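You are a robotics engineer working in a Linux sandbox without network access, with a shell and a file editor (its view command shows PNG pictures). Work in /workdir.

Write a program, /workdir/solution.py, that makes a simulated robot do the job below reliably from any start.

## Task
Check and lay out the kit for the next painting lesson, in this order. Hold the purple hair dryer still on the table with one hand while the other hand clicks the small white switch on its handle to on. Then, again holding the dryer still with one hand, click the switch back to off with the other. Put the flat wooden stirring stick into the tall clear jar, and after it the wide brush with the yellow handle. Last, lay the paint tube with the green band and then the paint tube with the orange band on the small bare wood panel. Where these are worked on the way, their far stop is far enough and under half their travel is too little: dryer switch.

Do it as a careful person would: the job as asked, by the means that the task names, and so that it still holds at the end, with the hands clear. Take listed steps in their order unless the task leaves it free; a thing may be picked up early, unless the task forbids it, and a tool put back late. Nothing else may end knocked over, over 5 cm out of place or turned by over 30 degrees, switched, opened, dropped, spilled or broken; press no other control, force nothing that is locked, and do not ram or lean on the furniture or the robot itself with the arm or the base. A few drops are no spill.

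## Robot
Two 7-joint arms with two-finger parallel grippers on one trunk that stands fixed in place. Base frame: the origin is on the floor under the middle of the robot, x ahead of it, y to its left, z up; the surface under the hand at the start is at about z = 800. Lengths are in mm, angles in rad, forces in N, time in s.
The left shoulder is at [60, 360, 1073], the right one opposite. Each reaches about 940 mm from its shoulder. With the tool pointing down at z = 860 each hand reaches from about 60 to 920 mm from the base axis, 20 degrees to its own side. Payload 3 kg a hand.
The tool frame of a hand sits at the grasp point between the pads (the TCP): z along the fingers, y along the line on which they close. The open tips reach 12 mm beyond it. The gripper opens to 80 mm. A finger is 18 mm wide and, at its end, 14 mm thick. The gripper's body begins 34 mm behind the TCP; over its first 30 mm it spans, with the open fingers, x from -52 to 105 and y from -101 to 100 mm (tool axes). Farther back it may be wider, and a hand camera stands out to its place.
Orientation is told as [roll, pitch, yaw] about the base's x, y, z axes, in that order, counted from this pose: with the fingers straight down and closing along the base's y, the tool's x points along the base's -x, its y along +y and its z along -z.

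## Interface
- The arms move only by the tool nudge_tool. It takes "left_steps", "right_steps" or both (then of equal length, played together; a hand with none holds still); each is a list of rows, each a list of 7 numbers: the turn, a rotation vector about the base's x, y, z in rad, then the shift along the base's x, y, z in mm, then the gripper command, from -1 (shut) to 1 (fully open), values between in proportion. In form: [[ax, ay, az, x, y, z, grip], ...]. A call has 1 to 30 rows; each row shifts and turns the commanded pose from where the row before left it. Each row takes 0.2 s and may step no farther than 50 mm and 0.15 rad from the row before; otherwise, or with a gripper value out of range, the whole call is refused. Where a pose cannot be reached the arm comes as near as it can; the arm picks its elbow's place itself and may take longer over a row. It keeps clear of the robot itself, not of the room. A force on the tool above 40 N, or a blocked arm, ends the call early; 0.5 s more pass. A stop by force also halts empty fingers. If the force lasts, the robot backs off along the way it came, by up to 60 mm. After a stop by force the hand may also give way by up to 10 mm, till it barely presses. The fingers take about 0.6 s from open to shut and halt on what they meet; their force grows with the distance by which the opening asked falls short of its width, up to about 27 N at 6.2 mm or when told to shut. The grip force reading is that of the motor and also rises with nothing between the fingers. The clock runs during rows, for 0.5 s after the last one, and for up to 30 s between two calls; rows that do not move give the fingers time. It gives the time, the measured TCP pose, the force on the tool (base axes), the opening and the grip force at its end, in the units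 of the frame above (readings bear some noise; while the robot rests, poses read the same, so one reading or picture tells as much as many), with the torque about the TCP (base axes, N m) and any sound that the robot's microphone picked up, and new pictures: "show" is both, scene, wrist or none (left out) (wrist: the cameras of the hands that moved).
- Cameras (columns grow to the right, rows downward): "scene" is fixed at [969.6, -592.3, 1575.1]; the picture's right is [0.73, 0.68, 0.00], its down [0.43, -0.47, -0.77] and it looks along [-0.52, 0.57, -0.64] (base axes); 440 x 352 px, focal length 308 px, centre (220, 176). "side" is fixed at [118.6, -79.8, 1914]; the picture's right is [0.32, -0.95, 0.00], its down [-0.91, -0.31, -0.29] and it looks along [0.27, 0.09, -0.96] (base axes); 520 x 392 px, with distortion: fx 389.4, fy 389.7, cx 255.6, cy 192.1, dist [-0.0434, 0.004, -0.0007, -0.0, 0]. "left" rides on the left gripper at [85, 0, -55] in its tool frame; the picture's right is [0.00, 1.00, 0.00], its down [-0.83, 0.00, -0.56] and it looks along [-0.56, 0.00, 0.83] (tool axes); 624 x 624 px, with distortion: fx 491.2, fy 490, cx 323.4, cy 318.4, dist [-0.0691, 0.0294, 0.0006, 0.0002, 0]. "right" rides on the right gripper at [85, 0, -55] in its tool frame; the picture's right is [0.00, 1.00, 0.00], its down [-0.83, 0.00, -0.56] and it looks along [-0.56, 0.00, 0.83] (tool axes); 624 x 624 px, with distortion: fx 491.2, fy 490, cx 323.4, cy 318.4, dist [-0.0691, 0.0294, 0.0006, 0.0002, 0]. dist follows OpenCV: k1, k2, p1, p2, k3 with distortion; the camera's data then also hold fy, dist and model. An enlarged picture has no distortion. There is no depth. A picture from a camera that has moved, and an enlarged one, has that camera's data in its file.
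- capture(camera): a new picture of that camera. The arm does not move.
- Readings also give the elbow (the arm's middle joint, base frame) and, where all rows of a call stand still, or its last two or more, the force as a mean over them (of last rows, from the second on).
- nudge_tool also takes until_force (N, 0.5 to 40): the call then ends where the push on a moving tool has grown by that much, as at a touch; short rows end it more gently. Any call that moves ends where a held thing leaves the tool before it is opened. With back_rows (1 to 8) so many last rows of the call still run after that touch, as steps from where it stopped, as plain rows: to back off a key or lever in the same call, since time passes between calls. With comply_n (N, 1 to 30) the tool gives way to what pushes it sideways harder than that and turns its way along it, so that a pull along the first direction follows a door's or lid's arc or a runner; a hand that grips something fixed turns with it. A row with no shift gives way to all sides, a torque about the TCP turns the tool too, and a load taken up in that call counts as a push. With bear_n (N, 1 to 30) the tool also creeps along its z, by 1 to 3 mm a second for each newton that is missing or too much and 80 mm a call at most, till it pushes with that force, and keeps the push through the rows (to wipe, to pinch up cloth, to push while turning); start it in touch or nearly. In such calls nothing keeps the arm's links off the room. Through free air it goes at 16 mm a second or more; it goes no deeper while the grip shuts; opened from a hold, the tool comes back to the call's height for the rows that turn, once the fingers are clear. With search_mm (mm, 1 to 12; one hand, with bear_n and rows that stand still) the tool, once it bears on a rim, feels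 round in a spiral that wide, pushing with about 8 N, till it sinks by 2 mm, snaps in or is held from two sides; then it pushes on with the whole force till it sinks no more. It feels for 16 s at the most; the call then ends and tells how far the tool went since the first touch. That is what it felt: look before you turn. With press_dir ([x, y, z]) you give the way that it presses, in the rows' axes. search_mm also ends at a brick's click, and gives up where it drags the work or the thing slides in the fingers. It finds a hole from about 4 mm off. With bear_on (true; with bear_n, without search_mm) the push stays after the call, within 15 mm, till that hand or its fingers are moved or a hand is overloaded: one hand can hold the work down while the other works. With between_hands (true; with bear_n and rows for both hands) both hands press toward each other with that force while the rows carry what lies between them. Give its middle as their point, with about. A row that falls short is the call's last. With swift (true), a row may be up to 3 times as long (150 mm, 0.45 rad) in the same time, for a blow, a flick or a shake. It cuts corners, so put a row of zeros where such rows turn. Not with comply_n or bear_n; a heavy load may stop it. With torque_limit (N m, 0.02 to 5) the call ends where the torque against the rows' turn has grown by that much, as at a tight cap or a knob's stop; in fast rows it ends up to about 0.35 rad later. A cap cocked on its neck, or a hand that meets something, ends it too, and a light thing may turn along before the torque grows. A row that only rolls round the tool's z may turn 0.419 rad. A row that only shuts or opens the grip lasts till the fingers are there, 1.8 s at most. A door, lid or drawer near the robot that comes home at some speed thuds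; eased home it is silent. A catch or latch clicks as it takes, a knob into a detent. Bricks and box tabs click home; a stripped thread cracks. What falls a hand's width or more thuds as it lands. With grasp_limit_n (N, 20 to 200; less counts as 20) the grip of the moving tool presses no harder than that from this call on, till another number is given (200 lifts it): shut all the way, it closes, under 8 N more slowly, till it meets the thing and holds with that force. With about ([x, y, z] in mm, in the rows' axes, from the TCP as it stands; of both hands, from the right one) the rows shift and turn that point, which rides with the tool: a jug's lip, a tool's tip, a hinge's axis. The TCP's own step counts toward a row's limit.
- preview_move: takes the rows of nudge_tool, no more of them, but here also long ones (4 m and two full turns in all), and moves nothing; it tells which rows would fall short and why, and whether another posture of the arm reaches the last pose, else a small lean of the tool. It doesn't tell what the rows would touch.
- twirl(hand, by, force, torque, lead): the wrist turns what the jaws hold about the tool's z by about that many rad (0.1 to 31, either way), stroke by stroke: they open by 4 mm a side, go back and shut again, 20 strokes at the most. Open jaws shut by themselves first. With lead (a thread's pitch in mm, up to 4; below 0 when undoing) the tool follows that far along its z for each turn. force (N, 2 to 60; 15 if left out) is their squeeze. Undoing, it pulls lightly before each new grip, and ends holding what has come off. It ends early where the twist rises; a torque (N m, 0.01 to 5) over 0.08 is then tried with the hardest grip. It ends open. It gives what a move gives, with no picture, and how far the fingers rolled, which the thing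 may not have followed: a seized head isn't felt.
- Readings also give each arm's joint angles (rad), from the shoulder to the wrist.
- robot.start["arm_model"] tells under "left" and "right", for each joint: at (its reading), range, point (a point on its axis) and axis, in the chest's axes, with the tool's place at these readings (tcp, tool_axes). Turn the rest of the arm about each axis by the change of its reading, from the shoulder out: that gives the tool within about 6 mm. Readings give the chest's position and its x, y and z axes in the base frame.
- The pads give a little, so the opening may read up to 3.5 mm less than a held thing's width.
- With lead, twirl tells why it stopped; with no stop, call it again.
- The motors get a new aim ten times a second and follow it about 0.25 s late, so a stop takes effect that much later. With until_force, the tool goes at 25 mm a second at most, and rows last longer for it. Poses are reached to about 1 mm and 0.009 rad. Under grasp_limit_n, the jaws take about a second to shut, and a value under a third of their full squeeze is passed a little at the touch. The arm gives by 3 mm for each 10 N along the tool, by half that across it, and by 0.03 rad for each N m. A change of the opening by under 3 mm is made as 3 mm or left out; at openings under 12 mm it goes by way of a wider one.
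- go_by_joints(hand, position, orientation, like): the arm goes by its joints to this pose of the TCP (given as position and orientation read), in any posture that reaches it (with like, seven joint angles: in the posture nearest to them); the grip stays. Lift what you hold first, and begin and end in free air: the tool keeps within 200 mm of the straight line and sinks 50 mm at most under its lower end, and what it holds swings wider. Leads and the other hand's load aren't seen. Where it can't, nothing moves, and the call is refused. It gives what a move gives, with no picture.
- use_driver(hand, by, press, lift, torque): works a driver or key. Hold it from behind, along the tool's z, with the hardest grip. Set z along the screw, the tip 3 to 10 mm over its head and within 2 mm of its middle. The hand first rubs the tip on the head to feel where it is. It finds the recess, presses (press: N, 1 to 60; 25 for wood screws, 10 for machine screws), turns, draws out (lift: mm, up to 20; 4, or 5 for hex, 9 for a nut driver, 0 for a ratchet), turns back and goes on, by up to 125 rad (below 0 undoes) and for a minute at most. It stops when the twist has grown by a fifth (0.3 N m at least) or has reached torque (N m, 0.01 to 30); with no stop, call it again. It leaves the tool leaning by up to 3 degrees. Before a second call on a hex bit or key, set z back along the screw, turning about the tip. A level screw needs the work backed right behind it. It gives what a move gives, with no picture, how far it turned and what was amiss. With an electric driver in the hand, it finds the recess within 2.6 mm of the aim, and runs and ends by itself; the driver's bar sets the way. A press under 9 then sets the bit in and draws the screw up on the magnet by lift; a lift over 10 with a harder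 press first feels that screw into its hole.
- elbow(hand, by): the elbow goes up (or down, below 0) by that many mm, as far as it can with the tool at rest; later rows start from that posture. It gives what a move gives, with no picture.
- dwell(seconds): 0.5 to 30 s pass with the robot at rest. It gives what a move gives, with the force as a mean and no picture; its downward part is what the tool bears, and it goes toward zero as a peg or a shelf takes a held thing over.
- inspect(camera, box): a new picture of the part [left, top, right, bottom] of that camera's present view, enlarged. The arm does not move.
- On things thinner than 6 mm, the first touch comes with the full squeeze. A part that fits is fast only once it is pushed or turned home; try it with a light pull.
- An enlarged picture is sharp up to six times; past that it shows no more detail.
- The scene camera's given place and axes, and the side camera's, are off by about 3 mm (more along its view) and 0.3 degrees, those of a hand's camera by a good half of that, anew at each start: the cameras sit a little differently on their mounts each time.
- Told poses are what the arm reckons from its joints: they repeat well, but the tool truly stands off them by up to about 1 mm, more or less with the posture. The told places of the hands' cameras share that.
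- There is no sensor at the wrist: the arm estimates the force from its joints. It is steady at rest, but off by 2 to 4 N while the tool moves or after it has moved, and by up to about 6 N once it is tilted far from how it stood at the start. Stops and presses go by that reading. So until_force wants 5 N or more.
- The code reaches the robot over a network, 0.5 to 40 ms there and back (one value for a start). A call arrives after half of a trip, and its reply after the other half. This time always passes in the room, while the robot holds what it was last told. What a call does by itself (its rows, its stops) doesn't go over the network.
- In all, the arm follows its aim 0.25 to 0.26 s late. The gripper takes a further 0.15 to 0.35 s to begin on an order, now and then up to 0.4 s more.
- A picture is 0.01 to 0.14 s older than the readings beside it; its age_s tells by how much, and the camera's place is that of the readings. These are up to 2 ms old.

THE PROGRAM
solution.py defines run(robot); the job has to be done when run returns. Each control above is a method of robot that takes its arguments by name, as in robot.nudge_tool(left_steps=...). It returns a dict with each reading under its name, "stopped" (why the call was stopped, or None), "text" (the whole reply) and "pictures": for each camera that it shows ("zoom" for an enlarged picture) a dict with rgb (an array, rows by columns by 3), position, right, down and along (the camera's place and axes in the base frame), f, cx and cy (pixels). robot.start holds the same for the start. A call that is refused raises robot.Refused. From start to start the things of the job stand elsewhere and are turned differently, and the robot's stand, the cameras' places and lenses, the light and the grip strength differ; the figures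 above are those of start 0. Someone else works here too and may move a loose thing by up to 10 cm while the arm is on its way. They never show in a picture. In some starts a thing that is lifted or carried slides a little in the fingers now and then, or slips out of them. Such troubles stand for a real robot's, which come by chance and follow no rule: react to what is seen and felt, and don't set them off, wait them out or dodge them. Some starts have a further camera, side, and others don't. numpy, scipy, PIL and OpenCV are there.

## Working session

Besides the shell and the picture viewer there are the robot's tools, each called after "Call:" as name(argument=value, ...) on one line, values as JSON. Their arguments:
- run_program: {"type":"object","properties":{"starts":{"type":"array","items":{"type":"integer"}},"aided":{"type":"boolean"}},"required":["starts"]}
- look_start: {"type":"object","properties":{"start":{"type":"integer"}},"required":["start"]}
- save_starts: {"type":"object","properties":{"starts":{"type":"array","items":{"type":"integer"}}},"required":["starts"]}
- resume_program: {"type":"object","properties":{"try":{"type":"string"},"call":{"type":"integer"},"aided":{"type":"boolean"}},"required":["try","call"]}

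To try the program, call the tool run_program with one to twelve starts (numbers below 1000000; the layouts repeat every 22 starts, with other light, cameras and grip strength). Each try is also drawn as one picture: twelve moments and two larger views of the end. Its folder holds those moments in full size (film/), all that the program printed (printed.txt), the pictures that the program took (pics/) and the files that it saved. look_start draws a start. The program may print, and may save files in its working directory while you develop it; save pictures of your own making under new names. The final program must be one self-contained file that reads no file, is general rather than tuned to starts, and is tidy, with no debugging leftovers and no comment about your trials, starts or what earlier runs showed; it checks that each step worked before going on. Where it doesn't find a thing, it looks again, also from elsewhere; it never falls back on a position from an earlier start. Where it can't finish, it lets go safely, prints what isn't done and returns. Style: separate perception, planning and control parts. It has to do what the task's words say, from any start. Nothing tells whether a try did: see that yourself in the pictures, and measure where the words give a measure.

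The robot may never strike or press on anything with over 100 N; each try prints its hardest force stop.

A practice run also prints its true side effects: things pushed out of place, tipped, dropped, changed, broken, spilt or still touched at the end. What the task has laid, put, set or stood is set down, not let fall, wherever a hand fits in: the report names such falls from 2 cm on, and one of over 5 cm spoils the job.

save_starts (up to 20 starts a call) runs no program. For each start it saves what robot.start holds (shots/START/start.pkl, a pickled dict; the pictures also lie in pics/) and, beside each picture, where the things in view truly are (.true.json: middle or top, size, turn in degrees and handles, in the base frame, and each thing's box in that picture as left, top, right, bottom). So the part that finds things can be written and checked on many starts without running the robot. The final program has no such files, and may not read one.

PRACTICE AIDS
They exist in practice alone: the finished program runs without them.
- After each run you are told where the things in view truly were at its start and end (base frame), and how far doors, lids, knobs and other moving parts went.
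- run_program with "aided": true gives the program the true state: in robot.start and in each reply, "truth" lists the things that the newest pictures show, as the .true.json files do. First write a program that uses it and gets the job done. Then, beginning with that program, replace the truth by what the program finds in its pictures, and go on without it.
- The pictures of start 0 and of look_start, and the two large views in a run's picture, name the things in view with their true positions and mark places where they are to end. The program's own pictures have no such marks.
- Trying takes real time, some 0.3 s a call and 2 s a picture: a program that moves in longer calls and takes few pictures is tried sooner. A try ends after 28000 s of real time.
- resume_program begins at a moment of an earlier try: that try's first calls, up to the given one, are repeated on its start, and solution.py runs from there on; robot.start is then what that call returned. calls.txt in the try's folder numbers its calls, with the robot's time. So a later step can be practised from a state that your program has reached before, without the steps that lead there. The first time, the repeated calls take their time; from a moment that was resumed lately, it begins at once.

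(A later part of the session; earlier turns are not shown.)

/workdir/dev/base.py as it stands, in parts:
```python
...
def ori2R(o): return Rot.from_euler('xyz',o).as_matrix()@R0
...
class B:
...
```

View /workdir/dev/m.png

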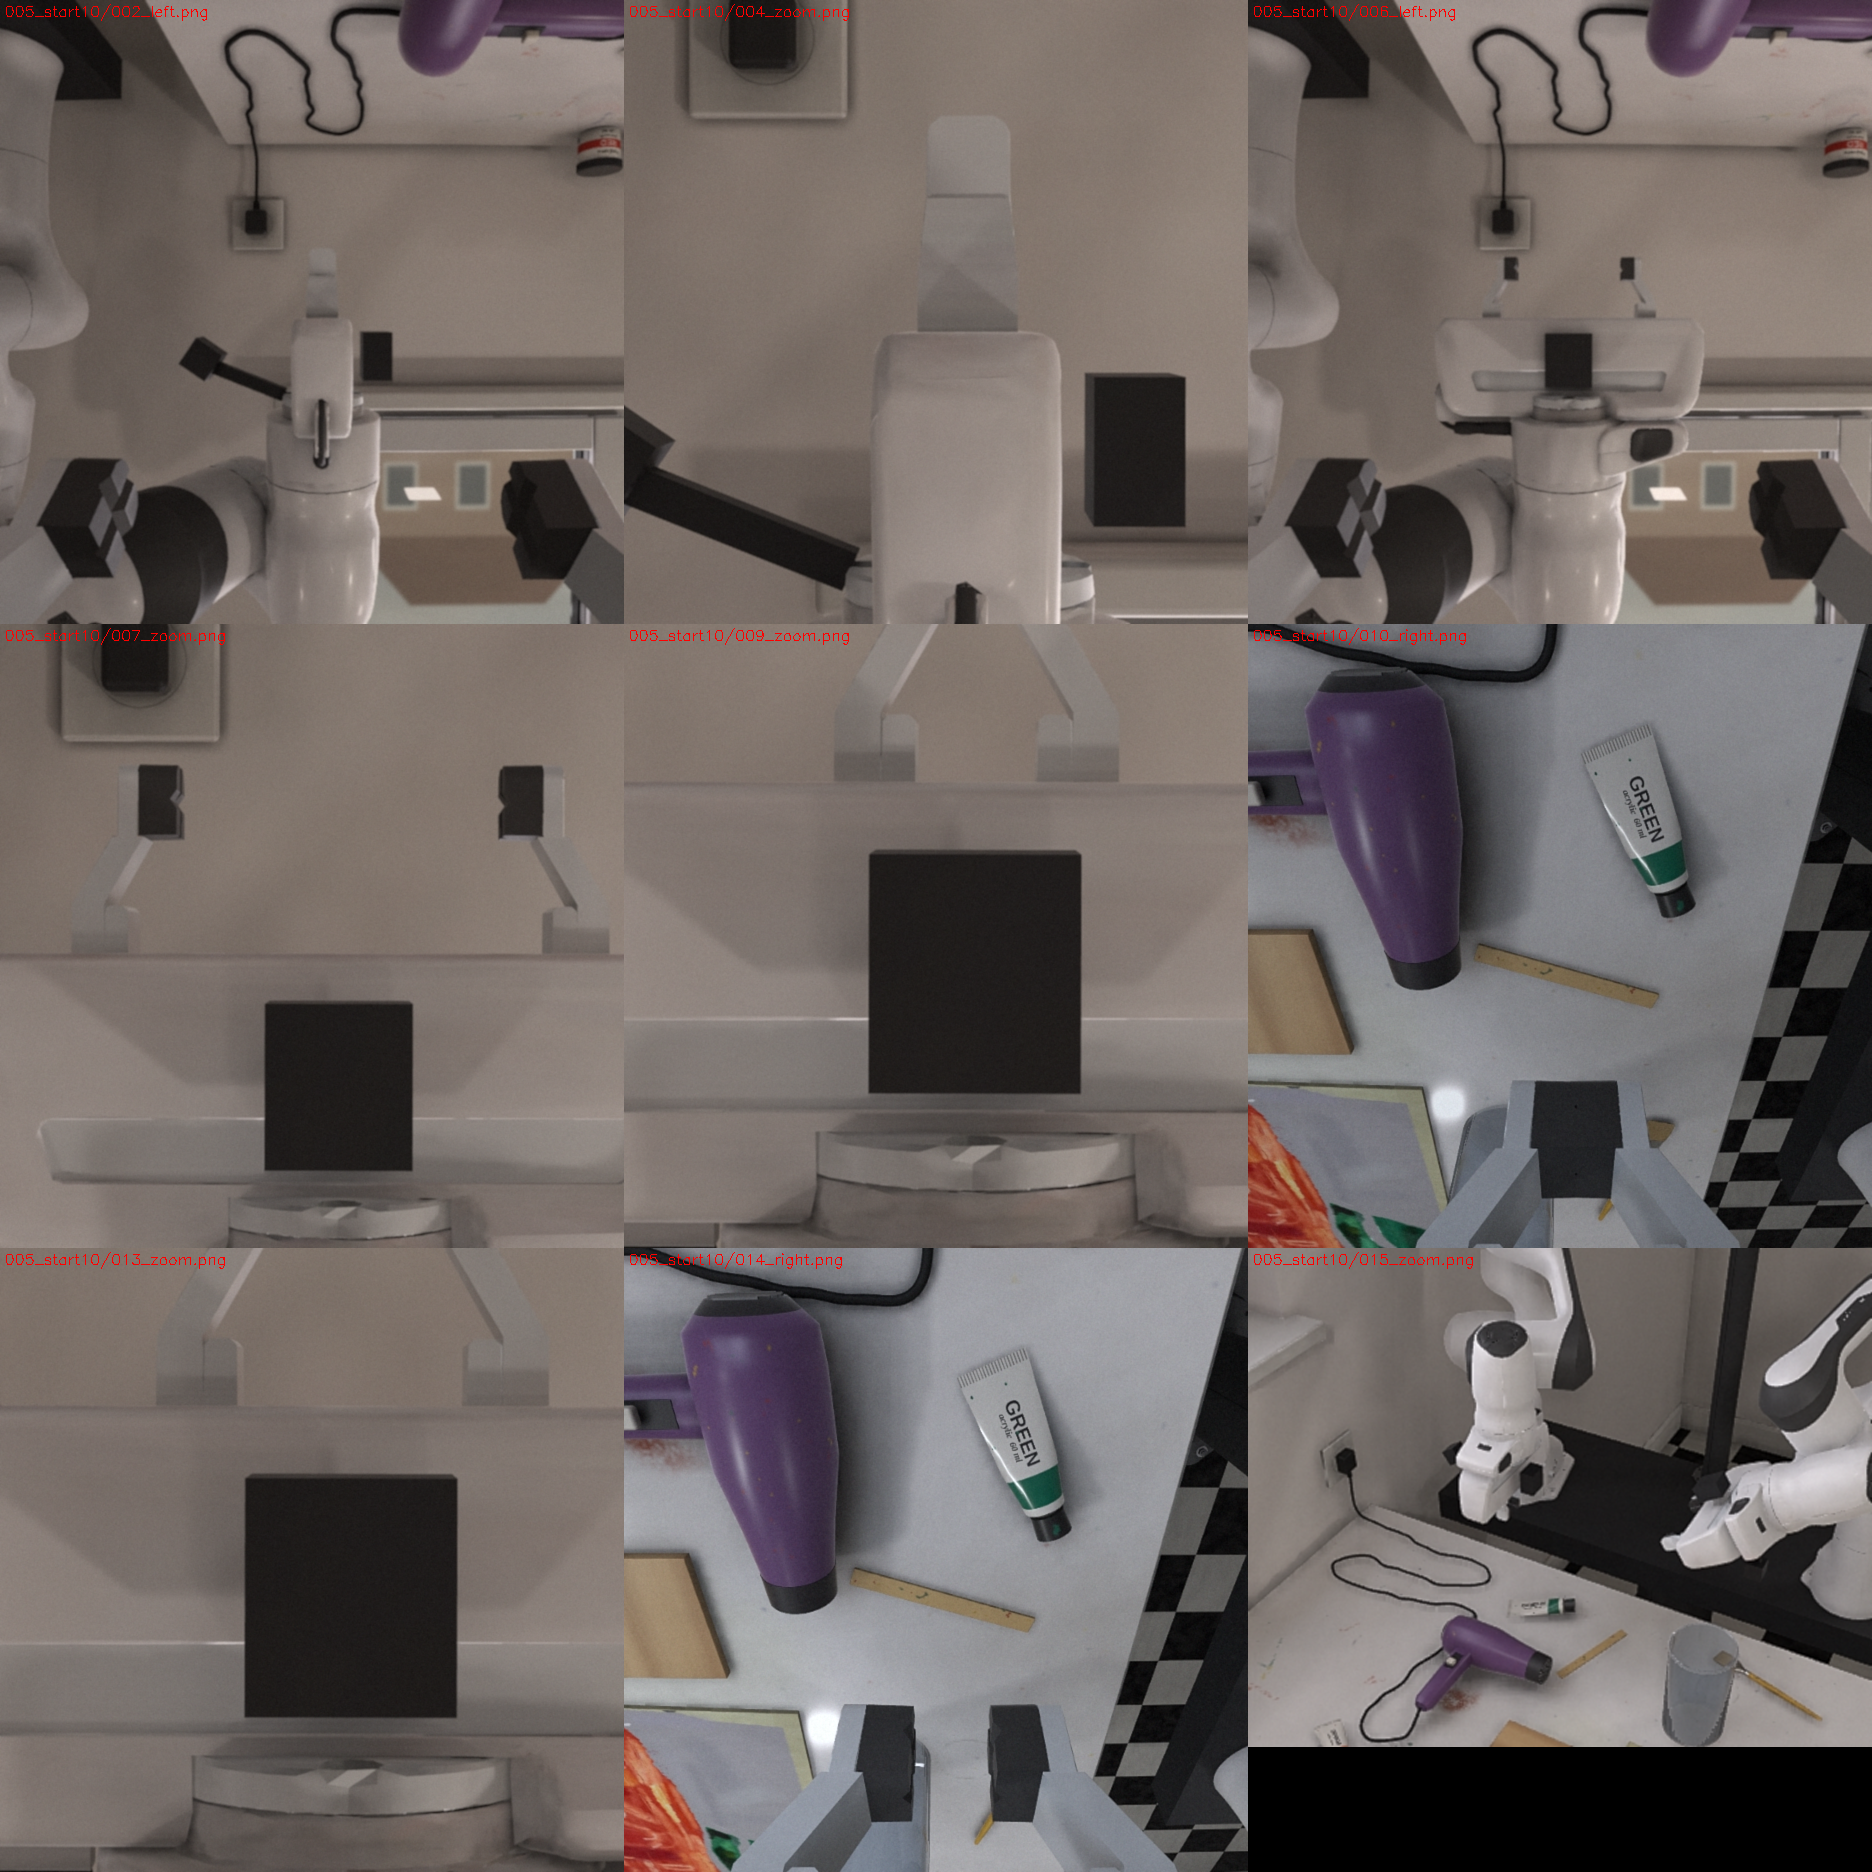

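```bash
cd /workdir; cat > dev/kin0.py <<'E'
import pickle,numpy as np,sys
sys.path.insert(0,'dev')
from base import *
d=pickle.load(open('runs/005_start10/sweep.pkl','rb'))
st=d['start']
class Arm:
    def __init__(s,m,chest):
        s.at=np.array(m['at']); s.rng=np.array(m['range']); s.pt=np.array(m['point'])+chest; s.ax=np.array(m['axis']); s.ax/=np.linalg.norm(s.ax,axis=1)[:,None]
        s.tcp=np.array(m['tcp'])+chest; s.R=np.array(m['tool_axes']).T
    def fk(s,q):
        R=np.eye(3); t=np.zeros(3); P=[];A=[]
        for i in range(7):
            P.append(R@s.pt[i]+t); A.append(R@s.ax[i])
            Ri=Rot.from_rotvec(s.ax[i]*(q[i]-s.at[i])).as_matrix()
            t=t+R@(s.pt[i]-Ri@s.pt[i]); R=R@Ri
        p=R@s.tcp+t; P=np.array(P);A=np.array(A)
        J=np.vstack([np.cross(A,p-P).T/1000,A.T])
        return p,R@s.R,J
    def ik(s,q,p,R,it=8):
        for _ in range(it):
            p0,R0_,J=s.fk(q); e=np.r_[(p-p0)/1000,Rot.from_matrix(R@R0_.T).as_rotvec()]
            q=q+J.T@np.linalg.solve(J@J.T+1e-5*np.eye(6),e)
        return q
A={h:Arm(st['arm_model'][h],np.array(st['chest position'])) for h in('left','right')}
np.set_printoptions(precision=3,suppress=True,linewidth=200)
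for h,l0,p,R,r in d['log']:
    q=np.array(l0[h+'_joint angles']); p0=np.array(l0[h+'_position']); Ra=ori2R(l0[h+'_orientation'])
    w=Rot.from_matrix(R@Ra.T).as_rotvec(); mn=9
    for t in np.linspace(0,1,30)[1:]:
        q=A[h].ik(q,p0+t*(p-p0),Rot.from_rotvec(w*t).as_matrix()@Ra,3); mn=min(mn,(q-A[h].rng[:,0]).min(),(A[h].rng[:,1]-q).min())
    qq=np.array(r[h+'_joint angles'])
    print(h,q,qq,round(mn,2),'fkerr',np.round(A[h].fk(qq)[0]-r[h+'_position'],1))
E
python3 dev/kin0.py
```

```text
right [ 0.562 -0.18  -0.092  2.291 -0.142  0.571 -3.244] [ 0.56  -0.178 -0.089  2.285 -0.136  0.578 -3.255] 0.4 fkerr [-0.2  0.6  0.2]
right [ 0.098 -0.167  0.201  1.98  -0.444  1.436 -0.904] [ 0.103 -0.173  0.199  1.984 -0.44   1.433 -0.901] 0.51 fkerr [0.2 0.6 0.3]
right [0.339 0.281 0.101 1.454 0.402 1.102 2.105] [ 0.487  0.284 -0.075  1.449  0.468  1.119  2.073] -0.03 fkerr [-0.7  0.8  0.1]
right [ 0.452 -0.662  0.02   2.617  0.138  0.966  2.413] [ 2.412  1.18  -2.285  2.532  1.009  1.501  1.719] -0.34 fkerr [0.  0.3 0.7]
right [ 1.403  1.222 -2.118  1.396  0.949  2.171  4.509] [ 1.864  1.726 -2.321  2.372  1.307  2.023  2.072] -2.43 fkerr [ 0.2  0.3 -0.6]
right [ 1.555  1.203 -1.912  1.732  1.056  1.803 -0.705] [ 1.656  0.909 -1.763  1.766  0.798  1.585 -0.574] 0.03 fkerr [ 0.  -0.3  0.2]
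right [ 1.498  0.982 -2.193  1.877  0.752  1.988  0.355] [ 1.508  0.983 -2.197  1.887  0.754  1.981  0.361] 0.67 fkerr [ 0.1  0.6 -0.1]
right [ 2.023  0.759 -2.024  2.074  1.053  1.427 -1.322] [ 2.016  0.773 -2.023  2.072  1.061  1.44  -1.328] 0.66 fkerr [-0.4  0.3  0.1]
right [ 1.721  1.136 -2.59   2.329  0.658  2.386  0.556] [ 1.71   1.14  -2.588  2.33   0.658  2.388  0.552] 0.27 fkerr [ 0.  -0.4  0. ]
right [ 2.293  1.457 -2.202  2.306  1.184  1.549 -0.777] [ 2.304  1.443 -2.201  2.306  1.168  1.532 -0.773] 0.27 fkerr [ 0.  -0.2  0.3]
right [ 2.143  1.471 -2.108  2.262  1.213  1.628 -0.037] [ 2.178  1.422 -2.094  2.269  1.182  1.574 -0.01 ] 0.26 fkerr [ 0.3  0.4 -0.6]
right [ 1.791  1.472 -2.543  2.611  0.887  1.842  1.126] [ 1.829  1.447 -2.548  2.618  0.873  1.81   1.143] 0.21 fkerr [0.4 0.3 0.1]
left [-0.308 -0.355  0.282  2.111 -0.074  1.567  0.14 ] [-0.305 -0.354  0.281  2.11  -0.073  1.567  0.145] 0.81 fkerr [ 0.1 -0.5  0.2]
left [ 0.139  0.784  0.415  0.514 -0.353  1.987  0.817] [ 0.12   0.74   0.407  0.593 -0.33   1.95   0.819] 0.41 fkerr [-0.5  0.9  1. ]
left [-0.051 -0.181  0.316  1.876 -0.204  1.921  2.476] [ 1.531  1.293 -2.122  1.833  0.52   2.112  1.491] -0.4 fkerr [-0.3  0.6  0.2]
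left [ 0.693  0.831 -1.417  1.494  1.402  1.902  1.256] [ 0.684  0.826 -1.405  1.482  1.391  1.904  1.258] 0.45 fkerr [ 0.1 -0.1 -0.1]
left [ 1.729  1.383 -2.615  2.395  0.644  1.932  0.79 ] [ 1.71   1.391 -2.616  2.395  0.653  1.939  0.775] 0.25 fkerr [ 0.2  0.3 -0.4]
left [ 1.225  0.898 -1.713  1.656  0.705  1.576  0.156] [ 1.22   0.887 -1.702  1.651  0.693  1.574  0.168] 0.27 fkerr [0.1 0.4 0.3]
left [ 2.605  1.102 -2.572  2.422  0.191  1.917 -1.605] [ 2.419  1.216 -2.51   2.414  0.264  1.962 -1.773] 0.26 fkerr [-0.1 -0.2  0.2]
left [ 0.942  0.855 -1.36   0.814  0.45   2.235 -1.33 ] [ 0.932  0.859 -1.354  0.798  0.452  2.244 -1.332] 0.38 fkerr [-0.2 -0.2 -0.6]
left [ 2.008  1.476 -2.38   2.178  0.935  1.787  0.328] [ 2.025  1.463 -2.377  2.182  0.925  1.768  0.339] 0.25 fkerr [-0.5 -0.1  0.2]
left [ 1.072  1.031 -1.492  1.016  1.004  1.893 -0.342] [ 1.066  1.031 -1.487  1.004  0.997  1.899 -0.335] 0.29 fkerr [0.3 0.6 0.1]
left [ 0.838  0.979 -1.477  0.966  0.946  2.269 -0.068] [ 0.838  0.967 -1.463  0.974  0.937  2.258 -0.059] 0.7 fkerr [0.5 0.4 0.6]
left [ 0.68   0.92  -1.295  0.843  1.392  2.047  0.932] [ 0.672  0.927 -1.297  0.827  1.4    2.054  0.934] 0.69 fkerr [-0.1 -1.  -0.5]
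```

```bash
mkdir -p /workdir/src; cd /workdir; cat > src/a_head.py <<'E'
"""Check the hair dryer and lay out the painting kit with a two-armed robot.

Lengths are in mm, angles in rad, places in the robot's base frame.
The parts are: geometry, the things' shapes, perception, planning, control, and the job itself.
"""
import itertools
from dataclasses import dataclass, replace

import cv2
import numpy as np
from scipy import ndimage, optimize
from scipy.spatial.transform import Rotation

HANDS = ("left", "right")
TABLE = 800.0
UP = np.array([0.0, 0.0, 1.0])


class Trouble(Exception):
    """A step could not be carried out."""


# ======================================================================================
# Geometry
# ======================================================================================

TOOL_DOWN = np.diag([-1.0, 1.0, -1.0])


def unit(vector):
    return np.asarray(vector, float) / np.linalg.norm(vector)


def heading(angle):
    return np.array([np.cos(angle), np.sin(angle), 0.0])


def turn(axis, angle):
    return Rotation.from_rotvec(unit(axis) * angle).as_matrix()


def other(hand):
    return HANDS[1 - HANDS.index(hand)]


@dataclass(frozen=True)
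class Pose:
    """A frame: its origin, and its axes as the columns of a matrix."""
    at: np.ndarray
    axes: np.ndarray

    @staticmethod
    def flat(at, angle):
        return Pose(np.array(at, float), turn(UP, angle))

    @property
    def yaw(self):
        return float(np.arctan2(self.axes[1, 0], self.axes[0, 0]))

    def __matmul__(self, inner):
        return Pose(self.at + self.axes @ inner.at, self.axes @ inner.axes)

    def inverse(self):
        return Pose(-self.axes.T @ self.at, self.axes.T)

    def shifted(self, by):
        return Pose(self.at + by, self.axes)

    def apply(self, points):
        return np.asarray(points, float) @ self.axes.T + self.at

    def carry(self, balls):
        """Moves balls (rows of x, y, z, radius) from this frame into the outer one."""
        return np.column_stack([self.apply(balls[:, :3]), balls[:, 3]])

    def angle_to(self, goal):
        return float(Rotation.from_matrix(goal.axes @ self.axes.T).magnitude())


def tool_axes(pitch, side=1, roll=0.0):
    """Axes of a tool that reaches down and closes along y.

    Its fingers lean by pitch toward +x and by roll about x; its camera is on the given side of x.
    """
    z = np.array([np.sin(pitch), 0.0, -np.cos(pitch)])
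    x = side * np.array([np.cos(pitch), 0.0, np.sin(pitch)])
    return turn([1, 0, 0], roll) @ np.column_stack([x, np.cross(z, x), z])


def chain(start, end, count):
    """A row of balls, given the first and the last as x, y, z, radius."""
    return np.linspace(np.array(start, float), np.array(end, float), count)


def ring(radius, height, count):
    angles = np.linspace(0, 2 * np.pi, count, endpoint=False)
    return np.column_stack([radius * np.cos(angles), radius * np.sin(angles), np.full(count, float(height))])


# ======================================================================================
# The things' shapes. Each has its own frame, with the origin on the table and z up.
# ======================================================================================

DRYER, STICK, BRUSH, JAR, PANEL = "hair dryer", "stirring stick", "brush", "jar", "wood panel"
GREEN, ORANGE = "green paint tube", "orange paint tube"

# Dryer: the origin is under the crossing of the two axes; x runs along the handle, y to the nozzle.
DRYER_AXIS = 35.0
BARREL_PROFILE = ([-52, -42, 34, 112, 130], [25, 35, 35, 24.7, 23])
HANDLE_END = 155.0
KNOB_OFF, KNOB_TRAVEL, KNOB_TOP = 68.5, 13.0, 59.0
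# Stick, brush (x toward the bristles), tube (x toward the cap), panel: origin under the middle.
LENGTH = {STICK: 150.0, BRUSH: 200.0, GREEN: 118.0, ORANGE: 118.0}
AXIS_HEIGHT = {STICK: 1.5, BRUSH: 4.5, GREEN: 11.0, ORANGE: 11.0}
PANEL_SIZE = (152.0, 127.0, 9.0)
JAR_RADIUS, JAR_FOOT, JAR_HEIGHT, JAR_FLOOR = 48.5, 43.0, 170.0, 5.0


def barrel_radius(along):
    return np.interp(along, *BARREL_PROFILE)


JAR_RIM = np.column_stack([ring(JAR_RADIUS - 2, JAR_HEIGHT - 2, 64), np.full(64, 2.5)])
TUBE_BALLS = np.vstack([chain([-52, -15, 2, 7], [0, -6, 9, 11], 5), chain([-52, 15, 2, 7], [0, 6, 9, 11], 5),
                        chain([12, 0, 11, 16], [48, 0, 15, 13], 4)])
BALLS = {
    DRYER: np.vstack([[[0, y, DRYER_AXIS, barrel_radius(y) + 0.5] for y in range(-26, 115, 14)],
                      [[x, 122, DRYER_AXIS + z, 9] for x, z, _ in ring(15, 0, 8)],
                      chain([45, 0, DRYER_AXIS, 17], [142, 0, DRYER_AXIS, 15], 8)]),
    STICK: np.vstack([chain([-72, y, 0, 4], [72, y, 0, 4], 14) for y in (-5, 5)]),
    BRUSH: np.vstack([chain([-97, 0, 4, 4], [45, 0, 5, 6], 15)]
                     + [chain([60, y / 2, 4, 7], [94, y, 4, 7], 4) for y in (-8, 8)]),
    GREEN: TUBE_BALLS,
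    ORANGE: TUBE_BALLS,
    PANEL: np.array([[x, y, 0, 11] for x in np.linspace(-68, 68, 8) for y in (-55, 55)]
                    + [[x, y, 0, 11] for x in (-68, 68) for y in np.linspace(-36, 36, 5)], float),
    JAR: np.vstack([chain([0, 0, 30, JAR_FOOT + 4], [0, 0, 125, JAR_RADIUS + 2], 5),
                    np.column_stack([ring(JAR_RADIUS - 15, JAR_HEIGHT - 13, 16), np.full(16, 18.0)])]),
}
E
cat > src/c_plan.py <<'E'


# ======================================================================================
# Planning: the arms' model
# ======================================================================================

# The hand in its tool frame: boxes (middle, half sizes), and balls for the other arm to keep off.
HAND_BOXES = np.array([[0, 0, -52, 20, 102, 18], [0, 0, -89, 26, 102, 19], [-40, 0, -63, 12, 18, 19],
                       [91, 0, -65, 17, 14, 16], [52, 0, -83, 26, 6, 14]], float)
HAND_BALLS = np.vstack([chain([0, -84, -52, 24], [0, 84, -52, 24], 9), chain([0, -78, -84, 30], [0, 78, -84, 30], 7),
                        [[-38, 0, -63, 27], [91, 0, -65, 22], [55, 0, -83, 16]]])
WRIST_BALLS = np.array([[0, 0, -125, 47], [0, 0, -165, 48], [0, 0, -205, 48], [0, 0, -245, 48],
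                        [-45, -45, -128, 28], [-45, 45, -128, 28]], float)
CAMERA_AT = np.array([85.0, 0.0, -55.0])
CAMERA_PITCH = np.arctan2(0.56, 0.83)
TIP = 11.5
JOINT_MARGIN = 0.22
NO_BALLS = np.zeros((0, 4))
TRUNK_BALLS = np.vstack([chain([-40, 0, 760, 45], [-40, 0, 1700, 45], 16)]
                        + [chain([60, y, 800, 100], [60, y, 990, 75], 3) for y in (-360, 360)])
# The arms stay within this span of y, clear of what stands or hangs beside the work place.
WORK_SPAN = (-540.0, 680.0)


def finger_boxes(opening):
    half = opening / 2
    return np.array([box for side in (-1, 1) for box in (
        [0, side * (half + 7.5), 2, 9, 7.5, 9.5], [0, side * (half + 15), -14, 10, 10, 7],
        [0, side * (half + 20), -27, 11, 8, 7])], float)


def tip_drop(axes, opening):
    """How far the lowest point of the fingers lies under the TCP."""
    corner = 3.0
    up = axes[2]
    return (9 - corner) * abs(up[0]) + (TIP - corner) * abs(up[2]) + corner + (opening / 2 + 14) * abs(up[1])


def box_gaps(boxes, at, axes, balls):
    """For each of many tool poses, the least distance from the boxes to any ball."""
    if not len(balls):
        return np.full(len(at), np.inf)
    local = ((balls[None, :, :3] - at[:, None]) @ axes).astype(np.float32)
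    least = np.full(len(at), np.inf)
    for box in boxes.astype(np.float32):
        outside = np.maximum(np.abs(local - box[:3]) - box[3:], 0)
        gaps = np.sqrt(np.einsum("nmk,nmk->nm", outside, outside)) - balls[:, 3]
        least = np.minimum(least, gaps.min(1))
    return least


def box_extent(boxes, at, axes, index):
    """For each of many tool poses, the least and the greatest coordinate that the boxes reach."""
    row = axes[:, index]
    middle, half = at[:, index, None] + row @ boxes[:, :3].T, np.abs(row) @ boxes[:, 3:].T
    return (middle - half).min(1), (middle + half).max(1)


def ball_gaps(centres, radii, balls):
    """For each of many sets of balls, the least distance to any of the given balls."""
    if not len(balls) or not len(radii):
        return np.full(len(centres), np.inf)
    squares = (centres ** 2).sum(2)[..., None] + (balls[:, :3] ** 2).sum(1) - 2 * centres @ balls[:, :3].T
    return (np.sqrt(np.maximum(squares, 0)) - balls[:, 3] - radii[:, None]).min((1, 2))


class Arm:
    """Kinematics and bulk of one arm. Joint angles come as rows, many postures at once."""

    def __init__(self, model, chest):
        self.zero = np.array(model["at"])
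        self.low, self.high = np.array(model["range"]).T
        self.points = chest.apply(model["point"])
        self.axes = np.array([chest.axes @ unit(axis) for axis in model["axis"]])
        self.tool = chest @ Pose(np.array(model["tcp"]), Rotation.from_matrix(np.array(model["tool_axes"]).T).as_matrix())
        self.inward = -np.sign(self.points[0, 1])
        self.skews = [np.cross(np.eye(3), axis) for axis in self.axes]

    def forward(self, joints):
        """The TCP, the tool's axes, and each joint's point and axis."""
        joints = np.atleast_2d(joints)
        rotation, shift = np.tile(np.eye(3), (len(joints), 1, 1)), np.zeros((len(joints), 3))
        points, axes = [], []
        for point, axis, skew, angle in zip(self.points, self.axes, self.skews, (joints - self.zero).T):
            points.append(rotation @ point + shift)
            axes.append(rotation @ axis)
            angle = angle[:, None, None]
            rotation = rotation @ (np.eye(3) + np.sin(angle) * skew + (1 - np.cos(angle)) * (skew @ skew))
            shift = points[-1] - rotation @ point
        return rotation @ self.tool.at + shift, rotation @ self.tool.axes, np.stack(points, 1), np.stack(axes, 1)

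    def pose(self, joints):
        at, axes, _, _ = self.forward(joints)
        return Pose(at[0], axes[0])

    def solve(self, joints, at, axes, rounds, spread=0.0):
        """Moves the postures onto the tool poses by least joint steps; spread eases them off the limits."""
        for done in range(rounds + 1):
            now_at, now_axes, points, lines = self.forward(joints)
            error = np.hstack([(at - now_at) / 400,
                               Rotation.from_matrix(axes @ now_axes.transpose(0, 2, 1)).as_rotvec()])
            size = np.linalg.norm(error, axis=1, keepdims=True)
            if done == rounds:
                return joints, size[:, 0] < 0.003
            error *= np.minimum(1, 0.5 / (size + 1e-9))
            jacobian = np.concatenate([np.cross(lines, now_at[:, None] - points) / 400, lines], 2)
            ease = np.maximum(0, self.low + 0.55 - joints) - np.maximum(0, joints - self.high + 0.55)
            ease *= spread * (done < rounds - 4)
            error -= np.einsum("njk,nj->nk", jacobian, ease)
            gram = jacobian.transpose(0, 2, 1) @ jacobian + (2e-4 + 0.02 * np.minimum(size, 0.5))[..., None] * np.eye(6)
            joints = joints + ease + (jacobian @ np.linalg.solve(gram, error[..., None]))[..., 0]
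            joints = np.clip(joints, self.low + 0.02, self.high - 0.02)

    def reach(self, at, axes, swivel):
        """Elbow-up postures for the tool poses, with the elbow swung aside by about swivel."""
        offset = at - 200 * axes[:, :, 2] - self.points[0]
        joints = np.tile([0.0, 0.2, 0.0, 2.0, 0.0, 1.0, 0.0], (len(at), 1))
        joints[:, 0] = np.arctan2(offset[:, 1], np.maximum(offset[:, 0], 60)) * np.sign(self.axes[0, 2]) - swivel
        joints[:, 2] = swivel
        _, now_axes, _, lines = self.forward(joints)
        twist = np.arctan2(np.einsum("nk,nk->n", np.cross(now_axes[:, :, 1], axes[:, :, 1]), lines[:, 6]),
                           np.einsum("nk,nk->n", now_axes[:, :, 1], axes[:, :, 1]))
        middle = (self.low[6] + self.high[6]) / 2
        joints[:, 6] = np.clip((twist - middle + np.pi) % (2 * np.pi) - np.pi + middle, self.low[6], self.high[6])
        return self.solve(joints, at, axes, 22, spread=0.6)

    def strain(self, joints):
        """How awkward each posture is: near a limit, stretched out, or twisted."""
        margin = np.minimum(joints - self.low, self.high - joints)
        cost = 12 * (np.maximum(0, 0.5 - margin) ** 2).sum(1) + 8 * np.maximum(0, 1.0 - joints[:, 3]) ** 2
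        cost += 0.25 * joints[:, 2] ** 2 + 0.1 * joints[:, 4] ** 2 + 0.5 * np.maximum(0, np.abs(joints[:, 0]) - 1.3) ** 2
        return np.where((margin.min(1) < JOINT_MARGIN) | (joints[:, 3] < 0.65), np.inf, cost)

    def links(self, joints):
        """The tool poses, and balls round the links from the shoulder to the wrist."""
        at, axes, points, lines = self.forward(joints)
        shoulder, bend, elbow, wrist = points[:, 0], points[:, 2], points[:, 3], points[:, 4]
        back = lines[:, 4] * np.sign(np.einsum("nk,nk->n", lines[:, 4], elbow - wrist))[:, None]
        aside = self.inward * lines[:, 5]
        balls = [(shoulder + side * lines[:, 1], 62) for side in (-70, 70)]
        balls += [(shoulder + (bend - shoulder) * part, 62) for part in (0.4, 0.6, 0.8)]
        balls += [(elbow + side * lines[:, 3], 58) for side in (-55, 55)]
        balls += [(wrist + along * back + side * aside, radius) for along, side, radius in (
            (320, 0, 62), (270, 0, 60), (220, 5, 58), (170, 55, 42), (120, 82, 36), (70, 92, 36),
            (0, 80, 54), (0, 35, 54), (0, -5, 54))]
        balls += [((wrist + at - 207 * axes[:, :, 2]) / 2, 50)]
        balls += [(at + axes @ ball[:3], ball[3]) for ball in WRIST_BALLS]
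        return at, axes, np.stack([centre for centre, _ in balls], 1), np.array([radius for _, radius in balls], float)

    def bulk(self, joints, opening=80.0):
        """Balls round the whole arm in one posture, as an obstacle for the other arm."""
        at, axes, centres, radii = self.links(joints)
        fingers = np.column_stack([finger_boxes(opening)[:, :3], np.full(6, 13.0)])
        return np.vstack([np.column_stack([centres[0], radii]),
                          Pose(at[0], axes[0]).carry(np.vstack([HAND_BALLS, fingers]))])

    def room(self, joints, scene):
        """How much farther than needed each posture keeps from all that it must not touch."""
        at, axes, centres, radii = self.links(joints)
        fingers = finger_boxes(scene.opening)
        hand = np.vstack([HAND_BOXES, fingers])
        body = np.vstack([TRUNK_BALLS, [[*self.points[0], 125]]])
        heights = np.where(centres[..., 0] + radii > 150, centres[..., 2] - radii - TABLE, np.inf)
        sides = np.minimum(centres[:, 2:, 1] - radii[2:] - WORK_SPAN[0], WORK_SPAN[1] - centres[:, 2:, 1] - radii[2:])
        right_end, left_end = box_extent(hand, at, axes, 1)
        gaps = [heights.min(1) - 22, sides.min(1), right_end - WORK_SPAN[0], WORK_SPAN[1] - left_end,
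                ball_gaps(centres, radii, np.vstack([scene.things, scene.tall])) - 22,
                ball_gaps(centres, radii, scene.partner) - 25,
                ball_gaps(centres[:, 13:], radii[13:], body) - 20,
                ball_gaps(centres[:, 2:13], radii[2:13], TRUNK_BALLS[:16]) - 20,
                box_gaps(hand, at, axes, np.vstack([body, np.column_stack([centres[0, :0], radii[:0]])])) - 25,
                box_gaps(hand, at, axes, scene.partner) - 14,
                box_gaps(hand, at, axes, scene.tall) - 12,
                3 * (box_extent(HAND_BOXES, at, axes, 2)[0] - TABLE - 5),
                3 * (box_gaps(HAND_BOXES, at, axes, np.vstack([scene.things, scene.target])) - 3),
                5 * (box_gaps(fingers, at, axes, scene.things) - 1.5)]
        forearm = centres[:, 7:16]
        for ball in HAND_BALLS[[0, 8, 9, 15, 17]]:
            apart = np.linalg.norm(forearm - (at + axes @ ball[:3])[:, None], axis=2) - radii[7:16] - ball[3]
            gaps.append(2 * (apart.min(1) - 8))
        if len(scene.load):
            load = at[:, None] + scene.load[:, :3] @ axes.transpose(0, 2, 1)
            gaps.append(ball_gaps(load, scene.load[:, 3], np.vstack([scene.things, scene.tall, scene.partner, body])) - 15)
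            gaps.append(load[..., 2].min(1) - TABLE - 30)
        return np.min(gaps, 0)


@dataclass(frozen=True)
class Scene:
    """What one arm has to keep clear of, as balls, and what its hand is like meanwhile."""
    things: np.ndarray
    tall: np.ndarray
    partner: np.ndarray
    target: np.ndarray = None
    load: np.ndarray = None
    opening: float = 80.0

    def __post_init__(self):
        for name in ("target", "load"):
            if getattr(self, name) is None:
                object.__setattr__(self, name, NO_BALLS)
E
cat > dev/t_model.py <<'E'
import pickle,sys
exec(open('src/a_head.py').read()); exec(open('src/c_plan.py').read())
ims=[]
for s,cam in [(3,'side'),(5,'side'),(12,'side'),(4,'scene'),(9,'scene'),(10,'side')]:
    st=pickle.load(open(f'shots/{s}/start.pkl','rb'))
    p=st['pictures'][cam]; K=2; im=cv2.resize(p['rgb'][...,::-1],None,fx=K,fy=K).copy()
    chest=Pose(np.array(st['chest position']),np.array(st['chest axes']).T)
    for h in HANDS:
        a=Arm(st['arm_model'][h],chest); B=np.vstack([a.bulk(np.array(st[h+'_joint angles'])),TRUNK_BALLS])
        d=B[:,:3]-p['position']; z=d@p['along']; x=d@p['right']/z; y=d@p['down']/z
        k=1+(p['dist'][0]*(x*x+y*y) if 'dist' in p else 0)
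        for xx,yy,r in zip(x*k,y*k,B[:,3]/z): cv2.circle(im,(int(K*(xx*p['f']+p['cx'])),int(K*(yy*p['f']+p['cy']))),int(K*abs(r)*p['f']),(0,0,255),1)
    ims.append(cv2.resize(im,(690,530)))
cv2.imwrite('dev/m.png',np.vstack([np.hstack(ims[:3]),np.hstack(ims[3:])]))
E
python3 dev/t_model.py
```

```text
(no output)
```

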